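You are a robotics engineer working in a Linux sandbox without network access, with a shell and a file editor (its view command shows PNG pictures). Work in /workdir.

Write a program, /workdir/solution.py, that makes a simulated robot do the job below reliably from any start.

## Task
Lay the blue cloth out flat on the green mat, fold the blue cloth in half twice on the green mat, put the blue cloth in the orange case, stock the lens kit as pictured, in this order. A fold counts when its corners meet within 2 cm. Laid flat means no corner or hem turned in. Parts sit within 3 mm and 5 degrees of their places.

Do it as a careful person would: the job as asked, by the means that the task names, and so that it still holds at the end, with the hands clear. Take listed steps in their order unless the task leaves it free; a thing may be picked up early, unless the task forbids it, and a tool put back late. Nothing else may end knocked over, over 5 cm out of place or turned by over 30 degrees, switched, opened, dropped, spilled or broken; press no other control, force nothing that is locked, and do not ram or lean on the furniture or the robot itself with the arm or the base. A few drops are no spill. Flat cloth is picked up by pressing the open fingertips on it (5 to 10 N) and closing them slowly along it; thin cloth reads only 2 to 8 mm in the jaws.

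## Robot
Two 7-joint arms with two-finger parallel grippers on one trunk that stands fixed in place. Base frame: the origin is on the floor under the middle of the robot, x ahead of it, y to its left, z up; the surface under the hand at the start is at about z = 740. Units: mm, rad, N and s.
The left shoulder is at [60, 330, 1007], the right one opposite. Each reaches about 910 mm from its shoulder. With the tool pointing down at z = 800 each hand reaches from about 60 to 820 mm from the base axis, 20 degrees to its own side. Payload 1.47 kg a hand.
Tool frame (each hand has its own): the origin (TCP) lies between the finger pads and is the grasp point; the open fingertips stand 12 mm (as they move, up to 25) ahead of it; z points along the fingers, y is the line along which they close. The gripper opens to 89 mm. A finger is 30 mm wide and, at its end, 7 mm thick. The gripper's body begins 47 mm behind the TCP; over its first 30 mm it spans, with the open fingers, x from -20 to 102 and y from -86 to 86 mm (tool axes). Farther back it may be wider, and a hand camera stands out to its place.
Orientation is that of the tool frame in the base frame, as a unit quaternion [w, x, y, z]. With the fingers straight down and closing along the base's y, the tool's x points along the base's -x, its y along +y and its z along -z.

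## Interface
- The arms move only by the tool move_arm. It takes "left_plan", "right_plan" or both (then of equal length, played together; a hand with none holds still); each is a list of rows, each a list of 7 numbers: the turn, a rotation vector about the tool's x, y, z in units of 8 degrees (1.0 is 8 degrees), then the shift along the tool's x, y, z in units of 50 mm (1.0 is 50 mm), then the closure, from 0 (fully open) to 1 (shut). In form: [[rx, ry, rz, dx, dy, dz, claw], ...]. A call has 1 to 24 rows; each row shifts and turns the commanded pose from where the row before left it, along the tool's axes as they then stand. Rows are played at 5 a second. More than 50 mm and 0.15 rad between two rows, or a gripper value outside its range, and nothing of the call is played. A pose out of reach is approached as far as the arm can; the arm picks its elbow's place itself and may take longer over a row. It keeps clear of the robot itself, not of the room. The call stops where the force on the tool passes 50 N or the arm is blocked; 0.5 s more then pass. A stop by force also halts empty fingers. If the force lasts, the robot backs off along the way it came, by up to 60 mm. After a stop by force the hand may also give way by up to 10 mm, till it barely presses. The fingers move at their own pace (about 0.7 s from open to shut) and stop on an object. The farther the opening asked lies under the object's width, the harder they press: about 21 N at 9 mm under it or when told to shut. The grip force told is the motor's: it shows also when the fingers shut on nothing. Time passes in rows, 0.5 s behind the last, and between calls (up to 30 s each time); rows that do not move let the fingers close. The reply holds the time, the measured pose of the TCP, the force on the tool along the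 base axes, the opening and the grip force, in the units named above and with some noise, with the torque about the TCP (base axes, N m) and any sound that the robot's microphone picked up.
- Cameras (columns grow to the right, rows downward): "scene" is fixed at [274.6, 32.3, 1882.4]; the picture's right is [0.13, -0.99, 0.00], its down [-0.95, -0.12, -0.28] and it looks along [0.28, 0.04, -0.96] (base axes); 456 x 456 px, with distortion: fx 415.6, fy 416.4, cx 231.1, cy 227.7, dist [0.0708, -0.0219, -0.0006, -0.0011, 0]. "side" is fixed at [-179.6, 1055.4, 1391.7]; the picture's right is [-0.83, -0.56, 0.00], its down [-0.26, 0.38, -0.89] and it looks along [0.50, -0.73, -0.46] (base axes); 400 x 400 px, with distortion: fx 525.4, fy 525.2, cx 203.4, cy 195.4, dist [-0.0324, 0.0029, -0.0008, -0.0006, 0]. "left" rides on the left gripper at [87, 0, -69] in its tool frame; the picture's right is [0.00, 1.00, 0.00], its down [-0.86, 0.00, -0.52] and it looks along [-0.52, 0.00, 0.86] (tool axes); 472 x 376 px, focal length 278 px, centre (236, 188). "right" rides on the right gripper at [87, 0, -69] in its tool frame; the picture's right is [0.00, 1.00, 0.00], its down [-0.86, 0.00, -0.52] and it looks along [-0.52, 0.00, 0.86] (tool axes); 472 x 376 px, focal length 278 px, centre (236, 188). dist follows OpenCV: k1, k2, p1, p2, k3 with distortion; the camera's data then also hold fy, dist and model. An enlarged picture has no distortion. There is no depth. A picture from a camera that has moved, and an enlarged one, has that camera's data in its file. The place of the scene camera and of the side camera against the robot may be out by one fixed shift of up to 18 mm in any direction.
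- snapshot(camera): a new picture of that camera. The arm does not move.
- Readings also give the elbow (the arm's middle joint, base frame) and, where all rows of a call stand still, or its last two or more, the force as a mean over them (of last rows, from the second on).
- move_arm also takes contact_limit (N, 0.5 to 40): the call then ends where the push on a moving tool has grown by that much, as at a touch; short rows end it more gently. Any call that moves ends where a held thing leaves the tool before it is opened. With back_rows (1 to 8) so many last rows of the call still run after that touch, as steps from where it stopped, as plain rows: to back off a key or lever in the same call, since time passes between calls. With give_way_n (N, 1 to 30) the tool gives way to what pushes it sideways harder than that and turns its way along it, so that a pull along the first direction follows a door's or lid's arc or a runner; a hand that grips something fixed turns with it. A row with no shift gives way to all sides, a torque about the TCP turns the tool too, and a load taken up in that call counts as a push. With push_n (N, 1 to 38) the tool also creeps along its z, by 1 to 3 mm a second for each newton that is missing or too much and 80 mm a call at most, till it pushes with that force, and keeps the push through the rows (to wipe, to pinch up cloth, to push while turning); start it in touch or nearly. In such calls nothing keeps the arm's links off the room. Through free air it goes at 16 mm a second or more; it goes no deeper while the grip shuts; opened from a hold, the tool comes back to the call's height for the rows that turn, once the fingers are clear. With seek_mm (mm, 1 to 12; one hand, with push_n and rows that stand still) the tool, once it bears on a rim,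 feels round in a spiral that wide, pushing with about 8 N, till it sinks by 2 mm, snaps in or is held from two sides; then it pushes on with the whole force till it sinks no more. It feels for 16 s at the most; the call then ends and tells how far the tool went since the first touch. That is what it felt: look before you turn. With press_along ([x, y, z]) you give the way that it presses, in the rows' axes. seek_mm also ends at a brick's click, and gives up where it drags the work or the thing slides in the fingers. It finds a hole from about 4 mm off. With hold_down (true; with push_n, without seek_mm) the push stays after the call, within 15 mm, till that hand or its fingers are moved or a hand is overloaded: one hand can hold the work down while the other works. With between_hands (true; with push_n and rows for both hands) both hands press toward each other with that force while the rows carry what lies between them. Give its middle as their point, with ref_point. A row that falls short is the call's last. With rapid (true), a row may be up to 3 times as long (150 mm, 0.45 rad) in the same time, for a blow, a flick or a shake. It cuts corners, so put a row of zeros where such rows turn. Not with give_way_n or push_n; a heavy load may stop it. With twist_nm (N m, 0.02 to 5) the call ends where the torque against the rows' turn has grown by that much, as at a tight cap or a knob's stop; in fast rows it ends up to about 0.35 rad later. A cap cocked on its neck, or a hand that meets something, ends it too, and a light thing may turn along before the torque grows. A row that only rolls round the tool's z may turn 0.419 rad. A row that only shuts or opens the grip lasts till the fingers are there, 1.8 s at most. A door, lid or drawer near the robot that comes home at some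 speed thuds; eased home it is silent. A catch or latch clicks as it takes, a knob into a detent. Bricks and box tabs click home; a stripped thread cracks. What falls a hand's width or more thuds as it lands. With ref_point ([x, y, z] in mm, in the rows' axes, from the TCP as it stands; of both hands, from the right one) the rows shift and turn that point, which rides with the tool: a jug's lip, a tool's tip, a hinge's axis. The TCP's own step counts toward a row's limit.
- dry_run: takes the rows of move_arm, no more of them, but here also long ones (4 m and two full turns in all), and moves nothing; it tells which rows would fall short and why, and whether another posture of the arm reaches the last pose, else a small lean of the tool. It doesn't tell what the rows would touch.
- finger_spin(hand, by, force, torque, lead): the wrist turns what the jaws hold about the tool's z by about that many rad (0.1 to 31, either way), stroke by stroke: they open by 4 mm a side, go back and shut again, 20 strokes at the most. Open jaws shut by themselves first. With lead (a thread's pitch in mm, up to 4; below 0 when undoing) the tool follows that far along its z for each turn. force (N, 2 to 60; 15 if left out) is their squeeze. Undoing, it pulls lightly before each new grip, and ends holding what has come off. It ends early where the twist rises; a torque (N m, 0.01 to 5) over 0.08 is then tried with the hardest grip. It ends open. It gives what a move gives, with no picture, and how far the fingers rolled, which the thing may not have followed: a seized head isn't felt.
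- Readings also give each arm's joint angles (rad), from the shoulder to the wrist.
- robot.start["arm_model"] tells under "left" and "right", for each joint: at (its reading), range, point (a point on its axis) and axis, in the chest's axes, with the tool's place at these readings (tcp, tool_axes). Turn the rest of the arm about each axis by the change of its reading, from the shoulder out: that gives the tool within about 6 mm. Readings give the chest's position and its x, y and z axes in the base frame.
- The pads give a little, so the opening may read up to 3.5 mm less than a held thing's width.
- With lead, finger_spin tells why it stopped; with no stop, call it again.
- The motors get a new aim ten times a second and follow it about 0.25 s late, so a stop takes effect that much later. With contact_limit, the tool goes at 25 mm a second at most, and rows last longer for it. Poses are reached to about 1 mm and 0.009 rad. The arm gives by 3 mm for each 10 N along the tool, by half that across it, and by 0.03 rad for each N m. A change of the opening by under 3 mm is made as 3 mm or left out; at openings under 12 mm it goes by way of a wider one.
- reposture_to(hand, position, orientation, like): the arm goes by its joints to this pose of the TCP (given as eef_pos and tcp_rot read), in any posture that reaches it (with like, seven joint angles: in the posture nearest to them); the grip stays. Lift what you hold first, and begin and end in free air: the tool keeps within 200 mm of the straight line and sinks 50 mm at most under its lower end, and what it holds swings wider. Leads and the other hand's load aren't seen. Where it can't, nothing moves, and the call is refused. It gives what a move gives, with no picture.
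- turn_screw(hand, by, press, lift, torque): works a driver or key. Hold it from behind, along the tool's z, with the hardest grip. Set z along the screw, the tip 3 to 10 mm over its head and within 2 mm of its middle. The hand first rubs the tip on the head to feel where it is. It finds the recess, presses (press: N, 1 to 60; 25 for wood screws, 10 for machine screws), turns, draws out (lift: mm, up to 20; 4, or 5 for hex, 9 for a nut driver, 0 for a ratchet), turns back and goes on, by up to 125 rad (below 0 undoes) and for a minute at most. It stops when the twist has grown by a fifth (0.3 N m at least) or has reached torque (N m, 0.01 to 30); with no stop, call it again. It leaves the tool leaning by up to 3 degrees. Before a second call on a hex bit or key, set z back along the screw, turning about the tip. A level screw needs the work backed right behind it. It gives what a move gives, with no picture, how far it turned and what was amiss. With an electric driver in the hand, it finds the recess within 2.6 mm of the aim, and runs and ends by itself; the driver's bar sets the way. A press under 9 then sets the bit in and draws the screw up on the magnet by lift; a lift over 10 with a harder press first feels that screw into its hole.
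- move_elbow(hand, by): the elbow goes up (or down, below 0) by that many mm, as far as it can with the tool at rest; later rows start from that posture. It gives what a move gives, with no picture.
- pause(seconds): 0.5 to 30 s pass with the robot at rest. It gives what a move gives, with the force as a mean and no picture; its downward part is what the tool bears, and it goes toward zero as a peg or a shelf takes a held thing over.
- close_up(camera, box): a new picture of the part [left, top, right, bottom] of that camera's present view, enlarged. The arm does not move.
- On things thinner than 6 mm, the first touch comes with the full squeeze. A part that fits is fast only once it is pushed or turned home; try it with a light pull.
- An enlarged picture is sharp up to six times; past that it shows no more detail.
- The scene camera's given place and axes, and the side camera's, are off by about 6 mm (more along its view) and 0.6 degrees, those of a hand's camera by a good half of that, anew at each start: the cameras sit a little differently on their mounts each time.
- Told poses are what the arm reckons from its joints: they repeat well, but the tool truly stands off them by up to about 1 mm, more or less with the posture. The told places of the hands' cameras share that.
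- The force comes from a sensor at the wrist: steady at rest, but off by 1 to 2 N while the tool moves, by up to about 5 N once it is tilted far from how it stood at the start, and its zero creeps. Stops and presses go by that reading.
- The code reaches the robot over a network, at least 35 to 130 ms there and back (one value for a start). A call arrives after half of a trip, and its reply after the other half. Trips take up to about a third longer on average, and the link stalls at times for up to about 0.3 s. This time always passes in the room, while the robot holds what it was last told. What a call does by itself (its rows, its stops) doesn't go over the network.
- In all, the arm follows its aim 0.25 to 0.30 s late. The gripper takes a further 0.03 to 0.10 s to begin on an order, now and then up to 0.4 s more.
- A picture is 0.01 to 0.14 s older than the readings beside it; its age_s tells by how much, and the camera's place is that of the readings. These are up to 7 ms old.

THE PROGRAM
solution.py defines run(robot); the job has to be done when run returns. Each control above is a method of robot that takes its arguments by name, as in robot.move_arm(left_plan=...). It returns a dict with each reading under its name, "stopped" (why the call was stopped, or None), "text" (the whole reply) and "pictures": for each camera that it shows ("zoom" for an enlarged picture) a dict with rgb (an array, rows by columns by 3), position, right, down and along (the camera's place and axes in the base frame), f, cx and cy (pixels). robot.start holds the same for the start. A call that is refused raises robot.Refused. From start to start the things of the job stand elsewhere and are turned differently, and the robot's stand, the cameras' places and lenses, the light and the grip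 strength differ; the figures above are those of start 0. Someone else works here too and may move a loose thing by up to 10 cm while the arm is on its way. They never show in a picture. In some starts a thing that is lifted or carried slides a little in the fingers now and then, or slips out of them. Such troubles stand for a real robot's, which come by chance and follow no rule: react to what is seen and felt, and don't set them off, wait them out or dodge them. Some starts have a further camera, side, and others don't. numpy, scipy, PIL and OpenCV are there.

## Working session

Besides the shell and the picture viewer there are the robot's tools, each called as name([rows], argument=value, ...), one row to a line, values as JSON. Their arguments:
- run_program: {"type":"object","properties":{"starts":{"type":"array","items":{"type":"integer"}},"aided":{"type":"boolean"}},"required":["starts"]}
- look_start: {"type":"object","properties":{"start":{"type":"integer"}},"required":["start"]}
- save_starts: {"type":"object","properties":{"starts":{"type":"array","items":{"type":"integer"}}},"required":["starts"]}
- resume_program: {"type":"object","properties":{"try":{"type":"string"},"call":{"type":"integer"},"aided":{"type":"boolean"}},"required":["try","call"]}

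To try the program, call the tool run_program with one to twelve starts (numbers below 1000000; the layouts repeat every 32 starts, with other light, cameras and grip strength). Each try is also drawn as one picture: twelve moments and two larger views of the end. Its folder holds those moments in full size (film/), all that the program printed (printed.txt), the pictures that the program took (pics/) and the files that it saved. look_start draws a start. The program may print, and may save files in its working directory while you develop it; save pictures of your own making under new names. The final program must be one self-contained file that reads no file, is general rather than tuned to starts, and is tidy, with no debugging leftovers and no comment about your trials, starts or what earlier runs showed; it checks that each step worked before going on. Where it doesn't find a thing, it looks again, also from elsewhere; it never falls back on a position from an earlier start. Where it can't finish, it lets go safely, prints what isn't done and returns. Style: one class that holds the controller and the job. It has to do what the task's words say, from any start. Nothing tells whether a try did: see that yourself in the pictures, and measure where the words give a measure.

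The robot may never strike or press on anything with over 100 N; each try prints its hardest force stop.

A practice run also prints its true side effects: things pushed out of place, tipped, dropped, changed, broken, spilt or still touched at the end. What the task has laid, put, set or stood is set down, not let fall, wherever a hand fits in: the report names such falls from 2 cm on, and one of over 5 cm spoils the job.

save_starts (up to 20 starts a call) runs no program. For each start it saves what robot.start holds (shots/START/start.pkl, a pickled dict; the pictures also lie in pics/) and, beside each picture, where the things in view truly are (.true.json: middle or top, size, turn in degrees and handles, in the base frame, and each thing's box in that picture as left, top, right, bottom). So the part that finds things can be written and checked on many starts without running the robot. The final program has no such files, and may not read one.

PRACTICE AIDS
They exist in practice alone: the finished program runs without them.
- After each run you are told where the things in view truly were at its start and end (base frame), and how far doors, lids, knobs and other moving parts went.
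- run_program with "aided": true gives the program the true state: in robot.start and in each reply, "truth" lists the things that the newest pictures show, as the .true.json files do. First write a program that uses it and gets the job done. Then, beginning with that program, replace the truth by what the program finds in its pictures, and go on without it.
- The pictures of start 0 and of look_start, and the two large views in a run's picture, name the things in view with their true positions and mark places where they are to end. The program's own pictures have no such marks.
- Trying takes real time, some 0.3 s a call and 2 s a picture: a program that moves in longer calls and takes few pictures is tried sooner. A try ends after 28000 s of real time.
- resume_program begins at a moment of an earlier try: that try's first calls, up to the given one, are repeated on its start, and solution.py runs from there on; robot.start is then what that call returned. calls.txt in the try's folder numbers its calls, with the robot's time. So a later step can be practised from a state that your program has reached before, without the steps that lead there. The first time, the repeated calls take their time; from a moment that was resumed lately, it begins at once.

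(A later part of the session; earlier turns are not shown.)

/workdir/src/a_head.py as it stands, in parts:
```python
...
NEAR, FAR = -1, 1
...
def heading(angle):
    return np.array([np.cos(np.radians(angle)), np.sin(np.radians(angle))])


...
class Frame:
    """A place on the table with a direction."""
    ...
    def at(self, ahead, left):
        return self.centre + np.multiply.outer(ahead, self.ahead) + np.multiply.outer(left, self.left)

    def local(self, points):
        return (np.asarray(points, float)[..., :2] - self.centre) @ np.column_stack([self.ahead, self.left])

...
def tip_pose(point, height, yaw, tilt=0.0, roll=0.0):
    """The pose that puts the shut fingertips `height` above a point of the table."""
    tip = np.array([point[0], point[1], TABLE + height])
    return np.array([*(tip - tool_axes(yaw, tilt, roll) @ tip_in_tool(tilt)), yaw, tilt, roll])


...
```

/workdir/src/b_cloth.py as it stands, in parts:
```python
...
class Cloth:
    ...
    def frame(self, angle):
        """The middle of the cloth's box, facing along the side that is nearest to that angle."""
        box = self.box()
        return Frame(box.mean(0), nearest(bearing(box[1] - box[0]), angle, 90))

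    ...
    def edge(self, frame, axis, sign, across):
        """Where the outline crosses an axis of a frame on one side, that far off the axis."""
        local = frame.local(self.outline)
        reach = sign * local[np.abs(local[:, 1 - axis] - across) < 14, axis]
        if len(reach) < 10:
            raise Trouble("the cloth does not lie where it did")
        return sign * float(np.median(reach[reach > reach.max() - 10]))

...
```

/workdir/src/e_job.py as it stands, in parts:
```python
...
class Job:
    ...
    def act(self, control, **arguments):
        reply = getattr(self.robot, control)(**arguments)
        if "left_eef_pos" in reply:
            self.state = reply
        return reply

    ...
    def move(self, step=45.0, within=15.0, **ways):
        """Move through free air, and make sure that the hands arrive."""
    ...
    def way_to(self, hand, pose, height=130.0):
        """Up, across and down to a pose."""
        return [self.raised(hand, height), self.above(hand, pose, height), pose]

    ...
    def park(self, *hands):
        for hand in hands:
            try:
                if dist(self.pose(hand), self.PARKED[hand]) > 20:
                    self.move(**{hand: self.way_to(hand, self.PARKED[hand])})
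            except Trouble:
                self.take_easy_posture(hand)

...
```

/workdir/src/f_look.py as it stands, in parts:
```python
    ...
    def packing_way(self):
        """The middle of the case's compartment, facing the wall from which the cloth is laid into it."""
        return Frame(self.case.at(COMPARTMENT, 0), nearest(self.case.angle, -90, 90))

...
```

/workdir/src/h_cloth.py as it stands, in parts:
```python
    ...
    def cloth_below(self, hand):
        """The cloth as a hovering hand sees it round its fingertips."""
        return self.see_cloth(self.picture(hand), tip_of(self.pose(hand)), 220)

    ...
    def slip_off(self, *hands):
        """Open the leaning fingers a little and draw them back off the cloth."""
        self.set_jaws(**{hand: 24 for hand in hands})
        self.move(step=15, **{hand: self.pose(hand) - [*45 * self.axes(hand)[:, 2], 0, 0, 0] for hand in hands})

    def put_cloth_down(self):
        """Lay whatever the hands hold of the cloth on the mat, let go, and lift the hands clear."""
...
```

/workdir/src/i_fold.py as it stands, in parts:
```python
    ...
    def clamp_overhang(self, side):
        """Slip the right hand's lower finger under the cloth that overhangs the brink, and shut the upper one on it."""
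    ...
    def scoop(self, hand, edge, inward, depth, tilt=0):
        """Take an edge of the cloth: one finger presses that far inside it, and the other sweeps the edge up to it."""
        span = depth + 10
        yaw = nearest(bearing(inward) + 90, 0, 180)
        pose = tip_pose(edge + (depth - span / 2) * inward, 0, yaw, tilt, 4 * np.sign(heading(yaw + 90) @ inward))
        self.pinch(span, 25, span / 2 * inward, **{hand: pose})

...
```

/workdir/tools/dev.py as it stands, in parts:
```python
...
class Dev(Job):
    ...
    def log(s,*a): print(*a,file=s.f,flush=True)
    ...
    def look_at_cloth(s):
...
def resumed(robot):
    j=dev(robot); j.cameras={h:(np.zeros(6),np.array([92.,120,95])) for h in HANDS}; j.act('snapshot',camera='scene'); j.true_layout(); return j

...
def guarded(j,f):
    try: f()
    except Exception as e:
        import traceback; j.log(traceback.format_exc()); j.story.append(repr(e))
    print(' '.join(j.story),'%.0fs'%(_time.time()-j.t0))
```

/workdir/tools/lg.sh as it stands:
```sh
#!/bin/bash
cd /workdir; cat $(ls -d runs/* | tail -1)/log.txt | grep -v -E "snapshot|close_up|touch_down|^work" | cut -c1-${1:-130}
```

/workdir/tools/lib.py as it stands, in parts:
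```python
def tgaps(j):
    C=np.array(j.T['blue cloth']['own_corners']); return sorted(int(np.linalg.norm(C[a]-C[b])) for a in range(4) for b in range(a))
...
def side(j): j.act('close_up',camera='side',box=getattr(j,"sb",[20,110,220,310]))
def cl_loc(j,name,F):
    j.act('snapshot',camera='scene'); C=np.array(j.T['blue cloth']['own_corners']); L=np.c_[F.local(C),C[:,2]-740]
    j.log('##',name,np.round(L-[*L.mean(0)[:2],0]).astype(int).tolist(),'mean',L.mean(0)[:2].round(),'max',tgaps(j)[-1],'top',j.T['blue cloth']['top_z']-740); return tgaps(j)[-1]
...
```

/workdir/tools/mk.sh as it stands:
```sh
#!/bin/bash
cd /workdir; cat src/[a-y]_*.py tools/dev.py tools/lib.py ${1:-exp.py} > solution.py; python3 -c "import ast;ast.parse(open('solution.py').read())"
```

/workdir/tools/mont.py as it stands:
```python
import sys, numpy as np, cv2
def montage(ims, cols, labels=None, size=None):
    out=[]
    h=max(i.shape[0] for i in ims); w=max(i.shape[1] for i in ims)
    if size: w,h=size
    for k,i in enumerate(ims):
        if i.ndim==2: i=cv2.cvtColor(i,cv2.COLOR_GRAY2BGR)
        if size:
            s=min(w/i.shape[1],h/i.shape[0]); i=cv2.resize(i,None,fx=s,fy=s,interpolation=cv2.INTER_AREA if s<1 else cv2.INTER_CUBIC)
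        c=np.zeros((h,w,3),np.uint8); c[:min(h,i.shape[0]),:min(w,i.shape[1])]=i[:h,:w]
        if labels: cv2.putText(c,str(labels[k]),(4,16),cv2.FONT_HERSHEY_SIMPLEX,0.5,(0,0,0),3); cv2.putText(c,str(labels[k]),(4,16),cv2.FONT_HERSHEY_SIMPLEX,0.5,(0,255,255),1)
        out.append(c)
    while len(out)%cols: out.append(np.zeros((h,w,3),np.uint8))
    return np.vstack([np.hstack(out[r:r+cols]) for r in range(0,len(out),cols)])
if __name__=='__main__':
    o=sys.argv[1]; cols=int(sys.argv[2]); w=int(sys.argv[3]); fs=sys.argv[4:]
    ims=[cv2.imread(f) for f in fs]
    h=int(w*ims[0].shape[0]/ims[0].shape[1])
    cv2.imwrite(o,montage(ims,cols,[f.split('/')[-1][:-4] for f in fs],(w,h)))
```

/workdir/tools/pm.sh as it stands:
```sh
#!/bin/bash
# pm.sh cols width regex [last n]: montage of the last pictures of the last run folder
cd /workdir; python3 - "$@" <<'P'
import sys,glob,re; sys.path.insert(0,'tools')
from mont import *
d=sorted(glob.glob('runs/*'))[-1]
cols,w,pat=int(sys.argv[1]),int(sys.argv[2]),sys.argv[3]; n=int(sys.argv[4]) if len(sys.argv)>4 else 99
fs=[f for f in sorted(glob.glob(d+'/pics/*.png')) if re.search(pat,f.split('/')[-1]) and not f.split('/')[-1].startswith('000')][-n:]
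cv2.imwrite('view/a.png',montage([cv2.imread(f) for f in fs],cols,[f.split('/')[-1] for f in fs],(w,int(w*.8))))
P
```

View /workdir/view/a.png

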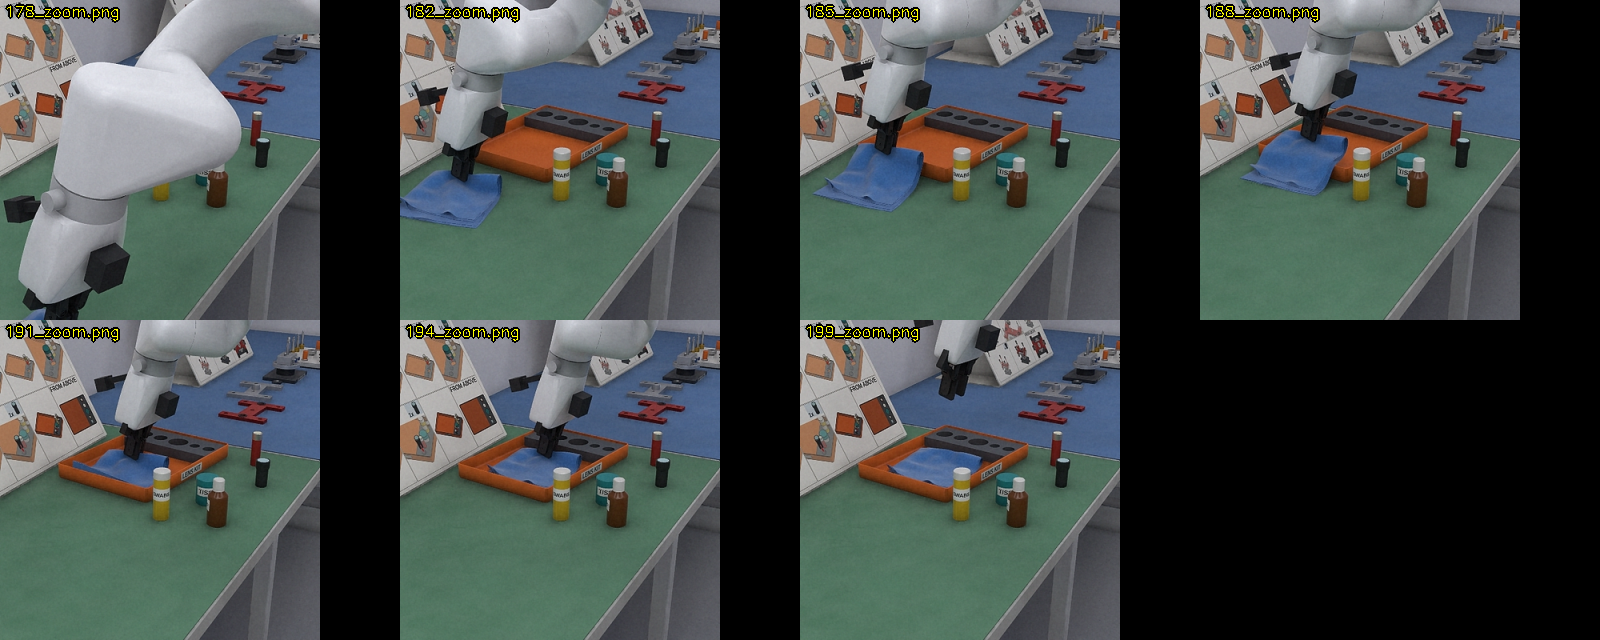

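```bash
cd /workdir; cat >> tools/lib.py <<'E'
def rel(j,F):
    j.act('snapshot',camera='scene'); L=F.local(np.array(j.T['blue cloth']['own_corners']))
    return '(%d,%d|%d)'%(*np.round((L[1]+L[2]-L[0]-L[3])/2),tgaps(j)[-1])
def slide_rel(j,tilt,depth,moves,hand='right'):
    cloth=j.look_at_cloth(); piece=cloth.frame(j.spine_side); j.park('left')
    j.move(right=j.way_to(hand,tip_pose(piece.at(30,0),130,piece.angle+90,tilt))); below=j.cloth_below(hand)
    spine=piece.at(below.edge(piece,0,FAR,0),np.mean([below.edge(piece,1,sign,30) for sign in (1,-1)]))
    g=[rel(j,piece)]; j.scoop(hand,spine,-piece.ahead,depth,tilt); g.append('s'+rel(j,piece)); p=spine-depth*piece.ahead; F=Frame(p,-90)
    for legs in moves:
        j.move(step=15,right=[tip_pose(F.at(a,s),h,t,tilt) for a,s,h,t in legs]); g.append(rel(j,Frame(p,legs[-1][3]-90)))
    j.slip_off(hand); j.put_cloth_down(); g.append('f'+rel(j,F)); j.log('## RES',tilt,depth,*g)
    j.cloth_place=F.at(legs[-1][0]-50,legs[-1][1]); j.spine_side=-90
E
cat > exp.py <<'E'
def run(robot):
    j=resumed(robot); j.cloth_place=np.array([460.,140]); j.spine_side=-104; j.sb=[130,70,310,250]
    def f():
        slide_rel(j,0,34,[[(10,170,8,0)],[(10,150,8,0)],[(10,130,8,0)],[(90,130,8,0)],[(100,130,42,0)],[(130,130,12,0)]])
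        slide_rel(j,0,46,[[(-60,-150,8,0)],[(-60,-130,8,0)],[(20,-130,8,0)],[(30,-130,42,0)],[(60,-130,12,0)]])
        slide_rel(j,14,34,[[(10,40,12,50),(10,110,12,80),(10,170,12,40),(20,180,12,0)],[(100,180,12,0)],[(110,180,42,0)],[(140,180,12,0)]])
    guarded(j,f)
E
tools/mk.sh
```

```text
(no output)
```

resume_program(try="071_start14", call=127, aided=true)

```text
start 14: the program ran to its end; ended at 434 s after 85 calls; force stops 0; side effects: none; picture: runs/073_start14/film.png
truly, at the start (base frame, mm): blue cloth middle [627.0, -12.0, 762.0], its own corners [[585.0, 70.0, 742.0], [581.0, -25.0, 741.0], [645.0, -141.0, 741.0], [726.0, 49.0, 741.0]], 26% lying open; green mat top [675.0, -195.0, 740.0], turned 90.0 degrees; orange case top [654.0, -460.0, 744.0], turned 82.0 degrees; lens kit case middle [649.0, -498.0, 754.0], turned -98.0 degrees; lens fluid bottle middle [440.0, -330.0, 778.0], turned 69.0 degrees; swab tube middle [527.0, -308.0, 781.0], turned -157.0 degrees; tissue pot middle [486.0, -400.0, 763.0], turned -135.0 degrees; pen torch middle [471.0, -605.0, 772.0], turned -140.0 degrees; pocket microscope middle [428.0, -512.0, 764.0], turned 123.0 degrees
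truly, at the end (base frame, mm): blue cloth middle [630.0, -148.0, 744.0], its own corners [[566.0, -54.0, 741.0], [586.0, -87.0, 744.0], [580.0, -91.0, 743.0], [569.0, -55.0, 742.0]], 28% lying open; green mat top [675.0, -195.0, 740.0], turned 90.0 degrees; orange case top [654.0, -460.0, 744.0], turned 82.0 degrees; lens kit case middle [649.0, -498.0, 754.0], turned -98.0 degrees; lens fluid bottle middle [440.0, -330.0, 778.0], turned 69.0 degrees; swab tube middle [527.0, -308.0, 781.0], turned -157.0 degrees; tissue pot middle [486.0, -400.0, 763.0], turned -135.0 degrees; pen torch middle [471.0, -605.0, 772.0], turned -140.0 degrees; pocket microscope middle [428.0, -512.0, 764.0], turned 123.0 degrees; leaflet middle [896.0, -405.0, 873.0], turned -90.0 degrees
[[10]] [[33]] [[24]] 314s
```

```bash
cd /workdir; tools/lg.sh 200 | grep -E "## RES|Trouble" | tail -62
```

```text
## RES 0 34 (4,-5|10) s(5,-5|9) (-11,35|45) (-15,30|39) (-14,28|37) (5,30|34) (7,29|33) (10,28|33) f(9,28|33)
## RES 0 46 (12,27|33) s(9,25|29) (15,5|20) (14,6|20) (16,12|23) (17,13|23) (18,14|24) f(18,14|24)
## RES 14 34 (16,16|24) s(21,21|30) (22,28|37) (34,20|40) (34,16|40) (35,16|40) f(34,16|39)
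```

```bash
cd /workdir; cat >> tools/lib.py <<'E'
def corner_carry(j,dest,side_,L=None,pics=True):
    B=j.brink; j.clamp_overhang(side_); g=[cl_loc(j,'clamped',B)]; P=Frame(B.at(1,side_),0); d=np.array([1,-1])/2**.5
    def R(F,u,h,t,r=33): return tip_pose(F.at(*(u*d)),h,F.angle-90,t,r)
    j.move(step=15,right=[R(P,0,25,0),R(P,40,100,20),R(P,110,180,35,20),R(P,150,240,40,15)]); g.append(cl_loc(j,'hang',B)); side(j)
    j.move(step=25,right=R(dest,185,240,40,15)); side(j)
    j.move(step=15,right=[R(dest,185,195,40,15),R(dest,130,160,35,22)]); side(j)
    j.move(step=15,right=[R(dest,60,95,20,30),R(dest,15,35,5),R(dest,0,12,0)]); g.append(cl_loc(j,'laid',B)); side(j)
    j.slip_off('right'); j.put_cloth_down(); g.append(cl_loc(j,'free',B)); side(j); j.story.append(str(g)); j.cloth_place=dest.at(70,-70); j.look_at_cloth()
E
cat > exp.py <<'E'
def run(robot):
    j=resumed(robot); j.brink=Frame(np.array([359.3,85]),0); j.sb=[90,90,310,310]
    def f():
        j.park('left')
        corner_carry(j,Frame(np.array([450.,120]),0),212-85-11)
    guarded(j,f)
E
tools/mk.sh
```

```text
(no output)
```

resume_program(try="070_start14", call=133, aided=true)

```text
start 14: the program ran to its end; ended at 356 s after 26 calls; force stops 0; side effects: none; picture: runs/074_start14/film.png
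truly, at the start (base frame, mm): blue cloth middle [627.0, -12.0, 762.0], its own corners [[585.0, 70.0, 742.0], [581.0, -25.0, 741.0], [645.0, -141.0, 741.0], [726.0, 49.0, 741.0]], 26% lying open; green mat top [675.0, -195.0, 740.0], turned 90.0 degrees; orange case top [654.0, -460.0, 744.0], turned 82.0 degrees; lens kit case middle [649.0, -498.0, 754.0], turned -98.0 degrees; lens fluid bottle middle [440.0, -330.0, 778.0], turned 69.0 degrees; swab tube middle [527.0, -308.0, 781.0], turned -157.0 degrees; tissue pot middle [486.0, -400.0, 763.0], turned -135.0 degrees; pen torch middle [471.0, -605.0, 772.0], turned -140.0 degrees; pocket microscope middle [428.0, -512.0, 764.0], turned 123.0 degrees
truly, at the end (base frame, mm): blue cloth middle [480.0, 64.0, 753.0], its own corners [[431.0, 127.0, 742.0], [430.0, 134.0, 749.0], [439.0, 131.0, 741.0], [432.0, 129.0, 741.0]], 17% lying open; green mat top [675.0, -195.0, 740.0], turned 90.0 degrees; orange case top [654.0, -460.0, 744.0], turned 82.0 degrees; lens kit case middle [649.0, -498.0, 754.0], turned -98.0 degrees; lens fluid bottle middle [440.0, -330.0, 778.0], turned 69.0 degrees; swab tube middle [527.0, -308.0, 781.0], turned -157.0 degrees; tissue pot middle [486.0, -400.0, 763.0], turned -135.0 degrees; pen torch middle [471.0, -605.0, 772.0], turned -140.0 degrees; pocket microscope middle [428.0, -512.0, 764.0], turned 123.0 degrees
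[23, 23, 22, 12] [[12]] 100s
```

```bash
cd /workdir; tools/lg.sh 200 | tail -22; tools/pm.sh 3 400 'zoom' 6
```

```text
2 t317 move<park L[399, 481, 295, 20, 0, 0] F[0, 0, 0] w88.3 
3 t322 move<clamp_overhang R[360, 201, 33, -90, 0, 33] F[0, 0, 0] w79.9 
4 t325 move<clamp_overhang R[390, 201, -9, -90, 0, 33] F[0, 0, 0] w79.9 
5 t327 move<clamp_overhang R[394, 201, 25, -90, 0, 33] F[0, 0, 0] w79.9 
6 t330 clamp_overhang R[363, 201, 8, -90, 0, 33] F[2, 0, 6] w4.1 
## clamped [[4, 3, 18], [-6, -4, 38], [2, 1, 24], [0, 0, 26]] mean [ -8. 122.] max 23 top 38.0
8 t335 move R[463, 97, 229, -90, 40, 15] F[0, 0, 0] w3.1  right hand out of reach, approached as far as the arm can: row 21 (row 21: the arm is stretched; short by 7.0 mm and 0.017 rad)
## hang [[1, -4, 240], [-3, 5, 261], [1, -1, 246], [0, 0, 248]] mean [98. 22.] max 23 top 280.0
11 t337 move R[581, -10, 240, -90, 40, 15] F[-1, 1, 0] w3.1 
13 t340 move R[542, 27, 160, -90, 35, 22] F[-1, 0, 0] w3.1 
15 t343 move R[450, 119, 13, -90, 0, 33] F[0, 0, 1] w3.1 
## laid [[4, 3, 23], [-6, -4, 42], [2, 1, 29], [0, 0, 31]] mean [79. 40.] max 22 top 49.0
18 t344 set_jaws<slip_off R[450, 119, 11, -90, 0, 33] F[0, 0, 0] w24.0 
19 t346 move<slip_off R[426, 119, 50, -90, 0, 33] F[0, 0, 0] w24.0 
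20 t347 move<put_cloth_down R[425, 119, 130, -90, 0, 33] F[0, 0, 0] w24.0 
## free [[-2, -3, 2], [-3, 4, 9], [6, 1, 1], [-1, -1, 1]] mean [74. 45.] max 12 top 40.0
23 t351 move<park<look_at_cloth R[381, -330, 295, 20, 0, 0] F[0, 0, 0] w88.8 
24 t355 move<look_down<look_at_cloth L[457, 50, 460, 0, 19, 0] F[-1, 0, 0] w88.3 
## LOOK open 0.17 gaps [2, 7, 9, 9, 9, 12] sides [174.0, 115.0] gap 48 area 0.16 [] top 40.0
## corners [[-83, -5, 2], [-89, -1, 9], [-80, 4, 1], [-84, -3, 1]] Frame(centre=array([489.4,  68.1]), angle=-48.495960564422894) case [-499.9 -236.8]
```

View /workdir/view/a.png

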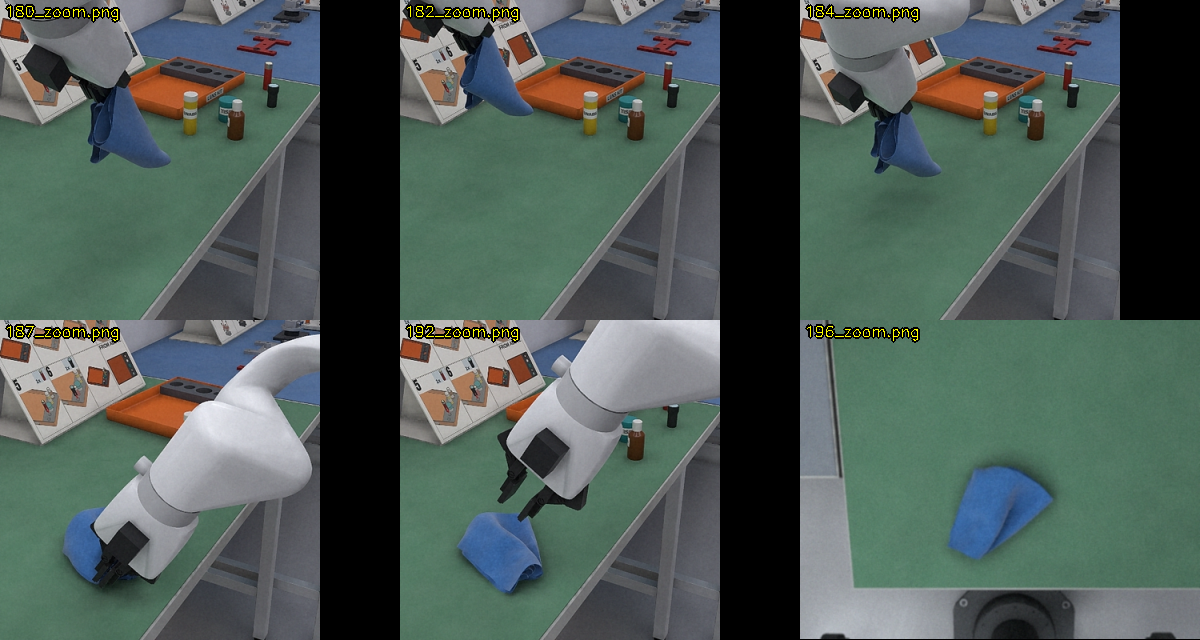

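```bash
cd /workdir; cat >> tools/lib.py <<'E'
def tow(start,angle,h0,pts,L=114):
    out=[]; p=np.array([*start,h0],float)
    for q in pts:
        q=np.array(q,float); n=int(np.linalg.norm(q-p)/14)+1; d=(q-p)/n; leg=[]
        for i in range(n):
            p=p+d; angle+=np.degrees(d[:2]@heading(angle+90)/L); leg.append((p[:2],p[2],angle))
        out.append(leg)
    return out
def tow_rel(j,tilt,depth,pts,hand='right',L=114,pics=False):
    cloth=j.look_at_cloth(); piece=cloth.frame(j.spine_side); j.park('left')
    j.move(right=j.way_to(hand,tip_pose(piece.at(30,0),130,piece.angle+90,tilt))); below=j.cloth_below(hand)
    spine=piece.at(below.edge(piece,0,FAR,0),np.mean([below.edge(piece,1,sign,30) for sign in (1,-1)]))
    g=[rel(j,piece)]; j.scoop(hand,spine,-piece.ahead,depth,tilt); g.append('s'+rel(j,piece)); p=spine-depth*piece.ahead
    for leg in tow(p,piece.angle,25,pts,L):
        j.move(step=16,right=[tip_pose(q,h,a+90,tilt) for q,h,a in leg]); F=Frame(leg[-1][0],leg[-1][2]); g.append('%d'%F.angle+rel(j,F)+'%d'%F.local(np.array(j.T['blue cloth']['own_corners']).mean(0))[1])
        if pics: side(j)
    j.slip_off(hand); j.put_cloth_down(); g.append('f'+rel(j,F)); j.log('## RES',tilt,depth,*g)
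    if pics: side(j)
    j.cloth_place=F.at(-50,0); j.spine_side=F.angle
E
cat > exp.py <<'E'
def run(robot):
    j=resumed(robot); j.cloth_place=np.array([460.,140]); j.spine_side=-104; j.sb=[90,70,310,290]
    def f():
        tow_rel(j,14,34,[(520,80,12),(650,30,12),(660,-20,42),(650,-90,42),(650,-150,14)],pics=True)
        W=j.packing_way()
        tow_rel(j,0,34,[(*W.at(-190,0),12),(*W.at(-130,0),42),(*W.at(-59,0),42),(*W.at(11,0),25),(*W.at(55,0),14)],pics=True)
    guarded(j,f)
E
tools/mk.sh
```

```text
(no output)
```

resume_program(try="071_start14", call=127, aided=true)

```text
start 14: the program ran to its end; ended at 400 s after 68 calls; force stops 0; side effects: none; picture: runs/075_start14/film.png
truly, at the start (base frame, mm): blue cloth middle [627.0, -12.0, 762.0], its own corners [[585.0, 70.0, 742.0], [581.0, -25.0, 741.0], [645.0, -141.0, 741.0], [726.0, 49.0, 741.0]], 26% lying open; green mat top [675.0, -195.0, 740.0], turned 90.0 degrees; orange case top [654.0, -460.0, 744.0], turned 82.0 degrees; lens kit case middle [649.0, -498.0, 754.0], turned -98.0 degrees; lens fluid bottle middle [440.0, -330.0, 778.0], turned 69.0 degrees; swab tube middle [527.0, -308.0, 781.0], turned -157.0 degrees; tissue pot middle [486.0, -400.0, 763.0], turned -135.0 degrees; pen torch middle [471.0, -605.0, 772.0], turned -140.0 degrees; pocket microscope middle [428.0, -512.0, 764.0], turned 123.0 degrees
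truly, at the end (base frame, mm): blue cloth middle [655.0, -474.0, 749.0], its own corners [[603.0, -383.0, 747.0], [593.0, -415.0, 749.0], [594.0, -407.0, 746.0], [601.0, -394.0, 746.0]], 26% lying open; green mat top [675.0, -195.0, 740.0], turned 90.0 degrees; orange case top [654.0, -460.0, 744.0], turned 82.0 degrees; lens kit case middle [649.0, -498.0, 754.0], turned -98.0 degrees; lens fluid bottle middle [440.0, -330.0, 778.0], turned 69.0 degrees; swab tube middle [527.0, -308.0, 781.0], turned -157.0 degrees; tissue pot middle [486.0, -400.0, 763.0], turned -135.0 degrees; pen torch middle [471.0, -605.0, 772.0], turned -140.0 degrees; pocket microscope middle [428.0, -512.0, 764.0], turned 123.0 degrees; leaflet middle [896.0, -405.0, 873.0], turned -90.0 degrees; guide frame middle [585.0, -920.0, 745.0], turned -94.0 degrees
[[10]] [[23]] 191s
```

```bash
cd /workdir; tools/lg.sh 200 | grep -E "## RES|Trouble" | tail -62;  tools/pm.sh 5 320 'zoom' 13
```

```text
## RES 14 34 (4,-5|10) s(11,-7|16) -69(16,-6|21)-81 -35(18,-2|22)-91 -50(18,-3|22)-83 -72(17,-3|22)-79 -79(19,-3|24)-80 f(18,-4|23)
## RES 0 34 (18,-6|23) s(18,-2|22) -74(21,-2|27)-62 -84(21,-3|28)-61 -90(19,-5|31)-67 -94(22,-7|31)-62 -95(24,-5|34)-58 f(23,-6|33)
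```

View /workdir/view/a.png

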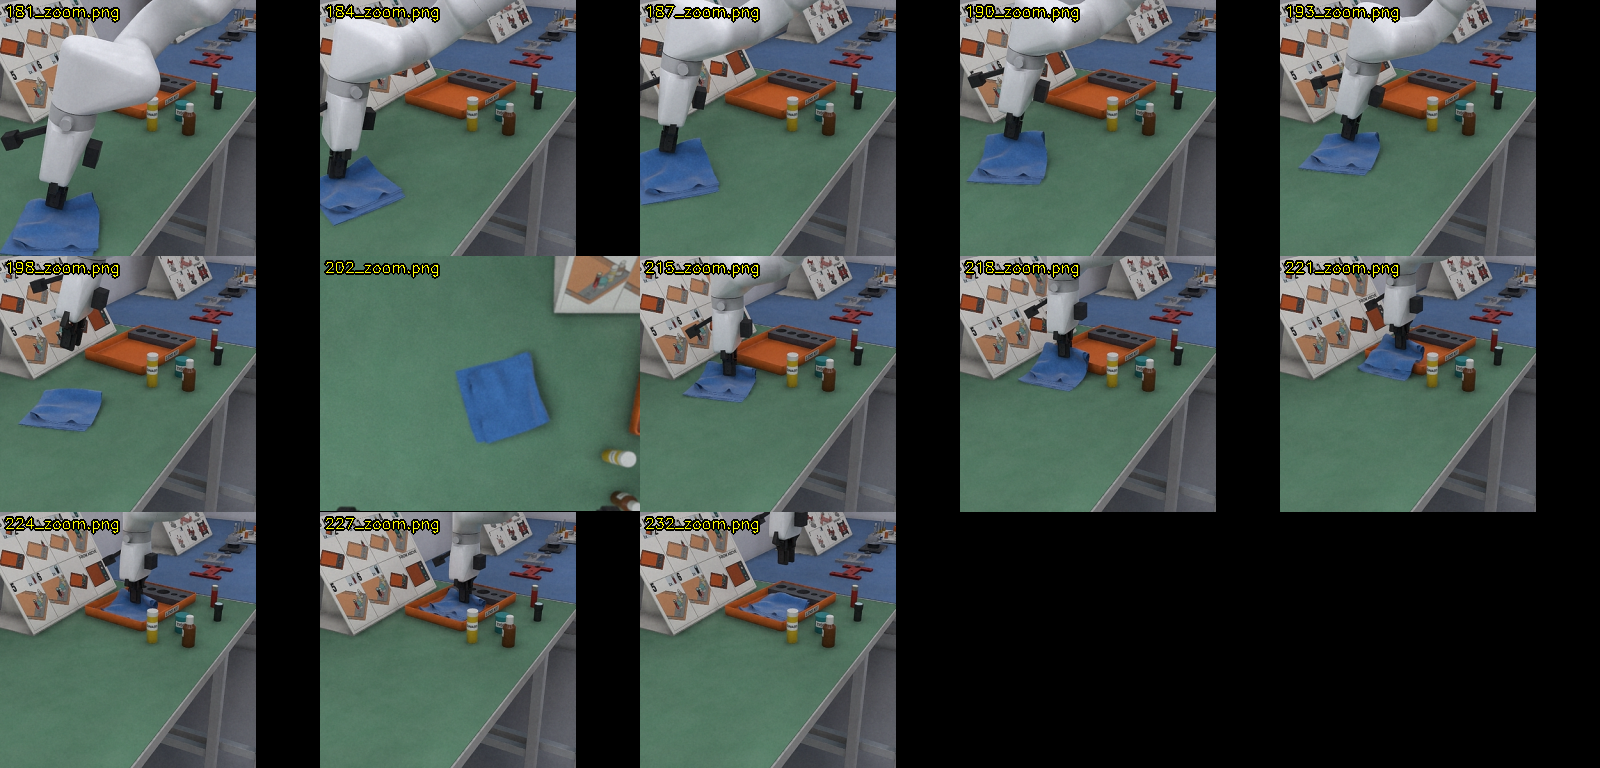

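```bash
cd /workdir; ls; ls src tools; wc -l src/*.py tools/*.py; cat src/a_head.py
```

```text
exp.py
pics
runs
shots
solution.py
src
start0
tools
view
src:
a_head.py
b_cloth.py
c_kit.py
e_job.py
f_look.py
g_parts.py
h_cloth.py
i_fold.py

tools:
base.py
bundle.pkl
data.py
dev.py
exp_book_edge.py
exp_collect.py
exp_drop.py
exp_edgegrab.py
exp_fold1_edge.py
exp_fold1_over.py
exp_fold2_drape.py
exp_kit.py
exp_tab.py
kin.py
layouts.py
lg.sh
lib.py
mk.sh
mont.py
old_lib.py
pm.sh
show.sh
t_bundle.py
t_c.py
t_case.py
t_col.py
t_finger.py
t_hole.py
t_kit.py
t_plan.py
t_r.py
t_slide.py
t_work.py
v.sh
vis.py
   292 src/a_head.py
   158 src/b_cloth.py
   126 src/c_kit.py
   145 src/e_job.py
   147 src/f_look.py
   169 src/g_parts.py
   279 src/h_cloth.py
   169 src/i_fold.py
   111 tools/base.py
    11 tools/data.py
    99 tools/dev.py
    44 tools/exp_book_edge.py
    37 tools/exp_collect.py
    27 tools/exp_drop.py
    21 tools/exp_edgegrab.py
    17 tools/exp_fold1_edge.py
    15 tools/exp_fold1_over.py
    23 tools/exp_fold2_drape.py
    20 tools/exp_kit.py
    28 tools/exp_tab.py
    20 tools/kin.py
    27 tools/layouts.py
    63 tools/lib.py
    19 tools/mont.py
   168 tools/old_lib.py
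    53 tools/t_bundle.py
     8 tools/t_c.py
     8 tools/t_case.py
    33 tools/t_col.py
    27 tools/t_finger.py
    22 tools/t_hole.py
    16 tools/t_kit.py
    25 tools/t_plan.py
    13 tools/t_r.py
    20 tools/t_slide.py
    10 tools/t_work.py
    17 tools/vis.py
  2487 total
"""Lay the cloth flat, fold it twice, put it in the case and stock the lens kit.

Lengths are in mm and angles in degrees, in the robot's base frame. A hand's pose is the array
[x, y, z, yaw, tilt, roll]: yaw is the bearing of the tool's x axis (the camera's side), tilt leans
the fingers toward that side, and roll leans them to the left of it.
"""
from dataclasses import dataclass

import cv2
import numpy as np
from scipy.ndimage import gaussian_filter1d, map_coordinates
from scipy.optimize import least_squares
from scipy.spatial import KDTree
from scipy.spatial.transform import Rotation

HANDS = ("left", "right")
SIDE = {"left": 1, "right": -1}
SHOULDER = {"left": np.array([60.0, 330.0, 1007.0]), "right": np.array([60.0, -330.0, 1007.0])}
CAMERA_IN_TOOL = np.array([87.0, 0.0, -69.0])
CAMERA_AXES = Rotation.from_euler("ZX", [90, -31.2], degrees=True).as_matrix()
FULL_OPENING = 89.0
TABLE = 740.0
CLOTH_SIDE = 300.0
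NEAR, FAR = -1, 1


class Trouble(Exception):
    """A step did not work out."""


# ---------------------------------------------------------------------------------- geometry

def unit(v):
    return np.asarray(v, float) / np.linalg.norm(v)


def heading(angle):
    return np.array([np.cos(np.radians(angle)), np.sin(np.radians(angle))])


def bearing(v):
    return float(np.degrees(np.arctan2(v[1], v[0])))


def nearest(angle, target, period=360.0):
    """The angle that is equivalent to `angle` and nearest to `target`."""
    return target + (angle - target + period / 2) % period - period / 2


def perp(v):
    return np.array([-v[1], v[0]])


def dist(a, b):
    return float(np.linalg.norm(np.asarray(a)[:2] - np.asarray(b)[:2]))


def gaps(points, others):
    """The distance from each point to the nearest of the others."""
    return KDTree(others).query(points)[0]


def grid(middle, spans, steps):
    axes = [m + np.arange(-span, span + step / 2, step) for m, span, step in zip(middle, spans, steps)]
    return np.stack(np.meshgrid(*axes), -1).reshape(-1, len(axes))


def border(polygon, count):
    """That many points along each side of a polygon."""
    return np.concatenate([np.linspace(a, b, count, endpoint=False) for a, b in zip(polygon, np.roll(polygon, -1, 0))])


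@dataclass
class Frame:
    """A place on the table with a direction."""
    centre: np.ndarray
    angle: float

    @property
    def ahead(self):
        return heading(self.angle)

    @property
    def left(self):
        return heading(self.angle + 90)

    def at(self, ahead, left):
        return self.centre + np.multiply.outer(ahead, self.ahead) + np.multiply.outer(left, self.left)

    def local(self, points):
        return (np.asarray(points, float)[..., :2] - self.centre) @ np.column_stack([self.ahead, self.left])

    def corners(self, ahead, left):
        return np.array([self.at(i * ahead, j * left) for i, j in ((-1, -1), (1, -1), (1, 1), (-1, 1))])

    def outside(self, points, ahead, left):
        """How far points lie outside a rectangle round this place; below zero they lie inside."""
        beyond = np.abs(self.local(points)) - [ahead, left]
        return np.linalg.norm(np.maximum(beyond, 0), axis=-1) + np.minimum(beyond.max(-1), 0)


def azimuth(hand, point):
    return bearing(np.asarray(point)[:2] - SHOULDER[hand][:2])


def tool_axes(yaw, tilt, roll=0.0):
    return Rotation.from_euler("ZXY", [yaw, roll, -tilt], degrees=True).as_matrix() * [1, -1, -1]


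def tool_angles(axes):
    yaw, roll, pitch = Rotation.from_matrix(axes * [1, -1, -1]).as_euler("ZXY", degrees=True)
    return yaw, -pitch, roll


def tip_in_tool(tilt):
    """Where the shut fingertips pinch: a leaning finger stands on its heel."""
    return np.array([-12.0 * np.clip(tilt / 8.0, -1, 1), 0.0, 25.0])


def tip_pose(point, height, yaw, tilt=0.0, roll=0.0):
    """The pose that puts the shut fingertips `height` above a point of the table."""
    tip = np.array([point[0], point[1], TABLE + height])
    return np.array([*(tip - tool_axes(yaw, tilt, roll) @ tip_in_tool(tilt)), yaw, tilt, roll])


def grip_pose(point, height, yaw, tilt):
    """The pose that puts the middle of the pads `height` above a point of the table."""
    return np.array([*([point[0], point[1], TABLE + height] - 13.0 * tool_axes(yaw, tilt)[:, 2]), yaw, tilt, 0.0])


def rolled_pose(point, height, facing, lean, turn):
    """The pose for shut fingertips that lean toward `facing` and are rolled about themselves by `turn`."""
    axes = tool_axes(facing, lean) @ Rotation.from_euler("z", -turn, degrees=True).as_matrix()
    return np.array([*([point[0], point[1], TABLE + height] - 25.0 * axes[:, 2]), *tool_angles(axes)])


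def lifted(pose, height):
    return pose + [0, 0, height, 0, 0, 0]


def tip_of(pose):
    return pose[:3] + tool_axes(*pose[3:]) @ tip_in_tool(pose[4])


def camera_pose(point, height, yaw, tilt):
    """The pose that puts the hand's camera `height` above a point of the table."""
    eye = np.array([point[0], point[1], TABLE + height])
    return np.array([*(eye - tool_axes(yaw, tilt) @ CAMERA_IN_TOOL), yaw, tilt, 0.0])


def reach_margin(hand, pose):
    """How much farther the arm could stretch at this pose."""
    z = tool_axes(*pose[3:])[:, 2]
    flange = pose[:3] - 247.0 * z - SHOULDER[hand]
    along = flange @ z
    return 649.0 - np.hypot(np.linalg.norm(flange - along * z) - 76.0, along)


# ---------------------------------------------------------------------------------- pictures

class View:
    """A picture with its camera.

    `mount` is the camera's true shift and turn from its told place, in its own axes, and `green`
    is the colour in which it sees the mat.
    """

    def __init__(self, picture, mount=np.zeros(6), green=np.full(3, 128.0)):
        self.rgb, self.green = picture["rgb"], green
        axes = Rotation.from_matrix(np.column_stack([picture["right"], picture["down"], picture["along"]]))
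        self.eye = picture["position"] + axes.apply(mount[:3])
        self.axes = (axes * Rotation.from_rotvec(mount[3:], degrees=True)).as_matrix()
        self.focal = float(picture["f"])
        self.centre = np.array([picture["cx"], picture["cy"]], float) - 0.5

    def project(self, points):
        local = (np.asarray(points, float) - self.eye) @ self.axes
        return local[..., :2] / np.maximum(local[..., 2:], 1.0) * self.focal + self.centre

    def on_level(self, pixels, z):
        """Where the rays through these pixels meet the level z."""
        flat = (np.asarray(pixels, float) - self.centre) / self.focal
        rays = np.concatenate([flat, np.ones_like(flat[..., :1])], -1) @ self.axes.T
        return self.eye[:2] + rays[..., :2] * (z - self.eye[2]) / np.minimum(rays[..., 2:], -1e-3)

    def shows(self, pixels):
        return ((pixels >= 1) & (pixels <= np.array(self.rgb.shape[1::-1]) - 2)).all(-1)

    def plan(self, middle, half, z=TABLE + 1, step=1.0):
        """The picture redrawn as a map of the level z."""
        origin = np.round(np.asarray(middle)[:2] - half)
        xs, ys = (o + np.arange(0, 2 * h, step) for o, h in zip(origin, np.broadcast_to(half, 2)))
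        x, y = np.meshgrid(xs, ys)
        pixels = self.project(np.stack([x, y, np.full_like(x, z)], -1)).astype(np.float32)
        rgb = cv2.remap(self.rgb, pixels[..., 0], pixels[..., 1], cv2.INTER_LINEAR)
        return Plan(rgb, self.shows(pixels), origin, step, self.green)

    def likeliest(self, outlines):
        """The index of the outline whose strokes have most contrast across them."""
        middles, normals = crossings(self.project(outlines))
        light = np.log(cv2.GaussianBlur(self.rgb.astype(np.float32), (0, 0), 0.8) + 8)
        contrast = np.abs(sample(light, middles + 3 * normals) - sample(light, middles - 3 * normals)).mean(-1)
        return np.argmax(np.minimum(contrast, 0.7).mean(1))

    def fit(self, outline, guess, spread, reaches):
        """Adjust the parameters of an outline till its strokes lie on edges of the picture.

        Returns the parameters and the share of the strokes in view that found an edge.
        """
        image, found = cv2.GaussianBlur(self.rgb.astype(np.float32), (0, 0), 0.8), np.array(guess, float)
        for reach in reaches:
            middles, normals = crossings(self.project(outline(found)))
            offsets = np.arange(-reach, reach + 0.1, 0.125)
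            probes = middles[:, None] + offsets[:, None] * normals[:, None]
            change = np.linalg.norm(sample(image, probes + normals[:, None]) - sample(image, probes - normals[:, None]), axis=2)
            best = np.argmax(gaussian_filter1d(change, 3, axis=1) * (1 - 0.3 * (offsets / reach) ** 2), 1)
            edges, seen = middles + offsets[best, None] * normals, self.shows(middles)
            weights = seen * np.clip(change.max(1) / 12 - 0.3, 0, 1)

            def misses(parameters):
                return ((self.project(outline(parameters)).mean(1) - edges) * normals).sum(1)

            found = least_squares(lambda parameters: np.r_[weights * misses(parameters) / (reach / 5), (parameters - guess) / spread],
                                  found, loss="cauchy", x_scale=spread).x
        return found, ((np.abs(misses(found)) < reach / 2) & (weights > 0.2)).sum() / max(seen.sum(), 1)


def sample(image, pixels):
    """The picture's values at pixels of any shape."""
    layers = np.moveaxis(np.atleast_3d(image), -1, 0)
    return np.stack([map_coordinates(layer, [pixels[..., 1], pixels[..., 0]], order=1, mode="nearest") for layer in layers], -1)


def strokes(points):
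    return np.stack([points[:-1], points[1:]], 1)


def crossings(ends):
    """The middles of strokes in a picture, and the directions across them."""
    normals = (ends[..., 1, :] - ends[..., 0, :]) @ [[0, 1], [-1, 0]]
    return ends.mean(-2), normals / np.linalg.norm(normals, axis=-1, keepdims=True)


def circle(centre, z, radius, count=48):
    rim = np.asarray(centre)[:2] + radius * heading(np.linspace(0, 360, count + 1)).T
    return np.column_stack([rim, np.full(count + 1, z)])


@dataclass
class Plan:
    """A map of a level: columns run along x and rows along y."""
    rgb: np.ndarray
    seen: np.ndarray
    origin: np.ndarray
    step: float
    green: np.ndarray

    def match(self, *colours):
        """How well each pixel has one of these colours, from 0 to 1."""
        r, g, b = np.moveaxis(np.log((cv2.GaussianBlur(self.rgb.astype(np.float32), (0, 0), 0.7) + 4) / (self.green + 4)), -1, 0)
        tones = np.stack([r - g, b - g, (r + g + b) / 3], -1)
        miss = np.min([np.linalg.norm((tones - tone) / leeway, axis=-1) for tone, leeway in colours], 0)
        return (np.clip(3.2 - 2 * miss, 0, 1) * self.seen).astype(np.float32)

    def mean_round(self, layer, outer, inner=-1.0):
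        """The mean of a layer over a disc or a ring round each pixel."""
        span = np.arange(-int(outer / self.step), int(outer / self.step) + 1) * self.step
        radius = np.hypot(*np.meshgrid(span, span))
        kernel = ((radius <= outer) & (radius > inner)).astype(np.float32)
        return cv2.filter2D(layer, -1, kernel / kernel.sum())

    def patches(self, mask, least):
        """The connected patches of a mask that cover at least that area, largest first."""
        count, labels, stats, _ = cv2.connectedComponentsWithStats(mask.astype(np.uint8))
        return [labels == label for label in 1 + np.argsort(-stats[1:, 4]) if stats[label, 4] * self.step ** 2 >= least]

    def points(self, mask):
        return self.world(np.argwhere(mask)[:, ::-1])

    def inside(self, polygon):
        corners = np.round(self.pixels(polygon)).astype(np.int32)
        return cv2.fillPoly(np.zeros(self.seen.shape, np.uint8), [corners], 1) > 0

    def world(self, pixels):
        return self.origin + self.step * np.asarray(pixels, float)

    def pixels(self, points):
        return (np.asarray(points, float)[..., :2] - self.origin) / self.step

    def sample(self, layer, points):
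        at = np.round(self.pixels(points)).astype(int)
        return layer[np.clip(at[..., 1], 0, layer.shape[0] - 1), np.clip(at[..., 0], 0, layer.shape[1] - 1)]
```

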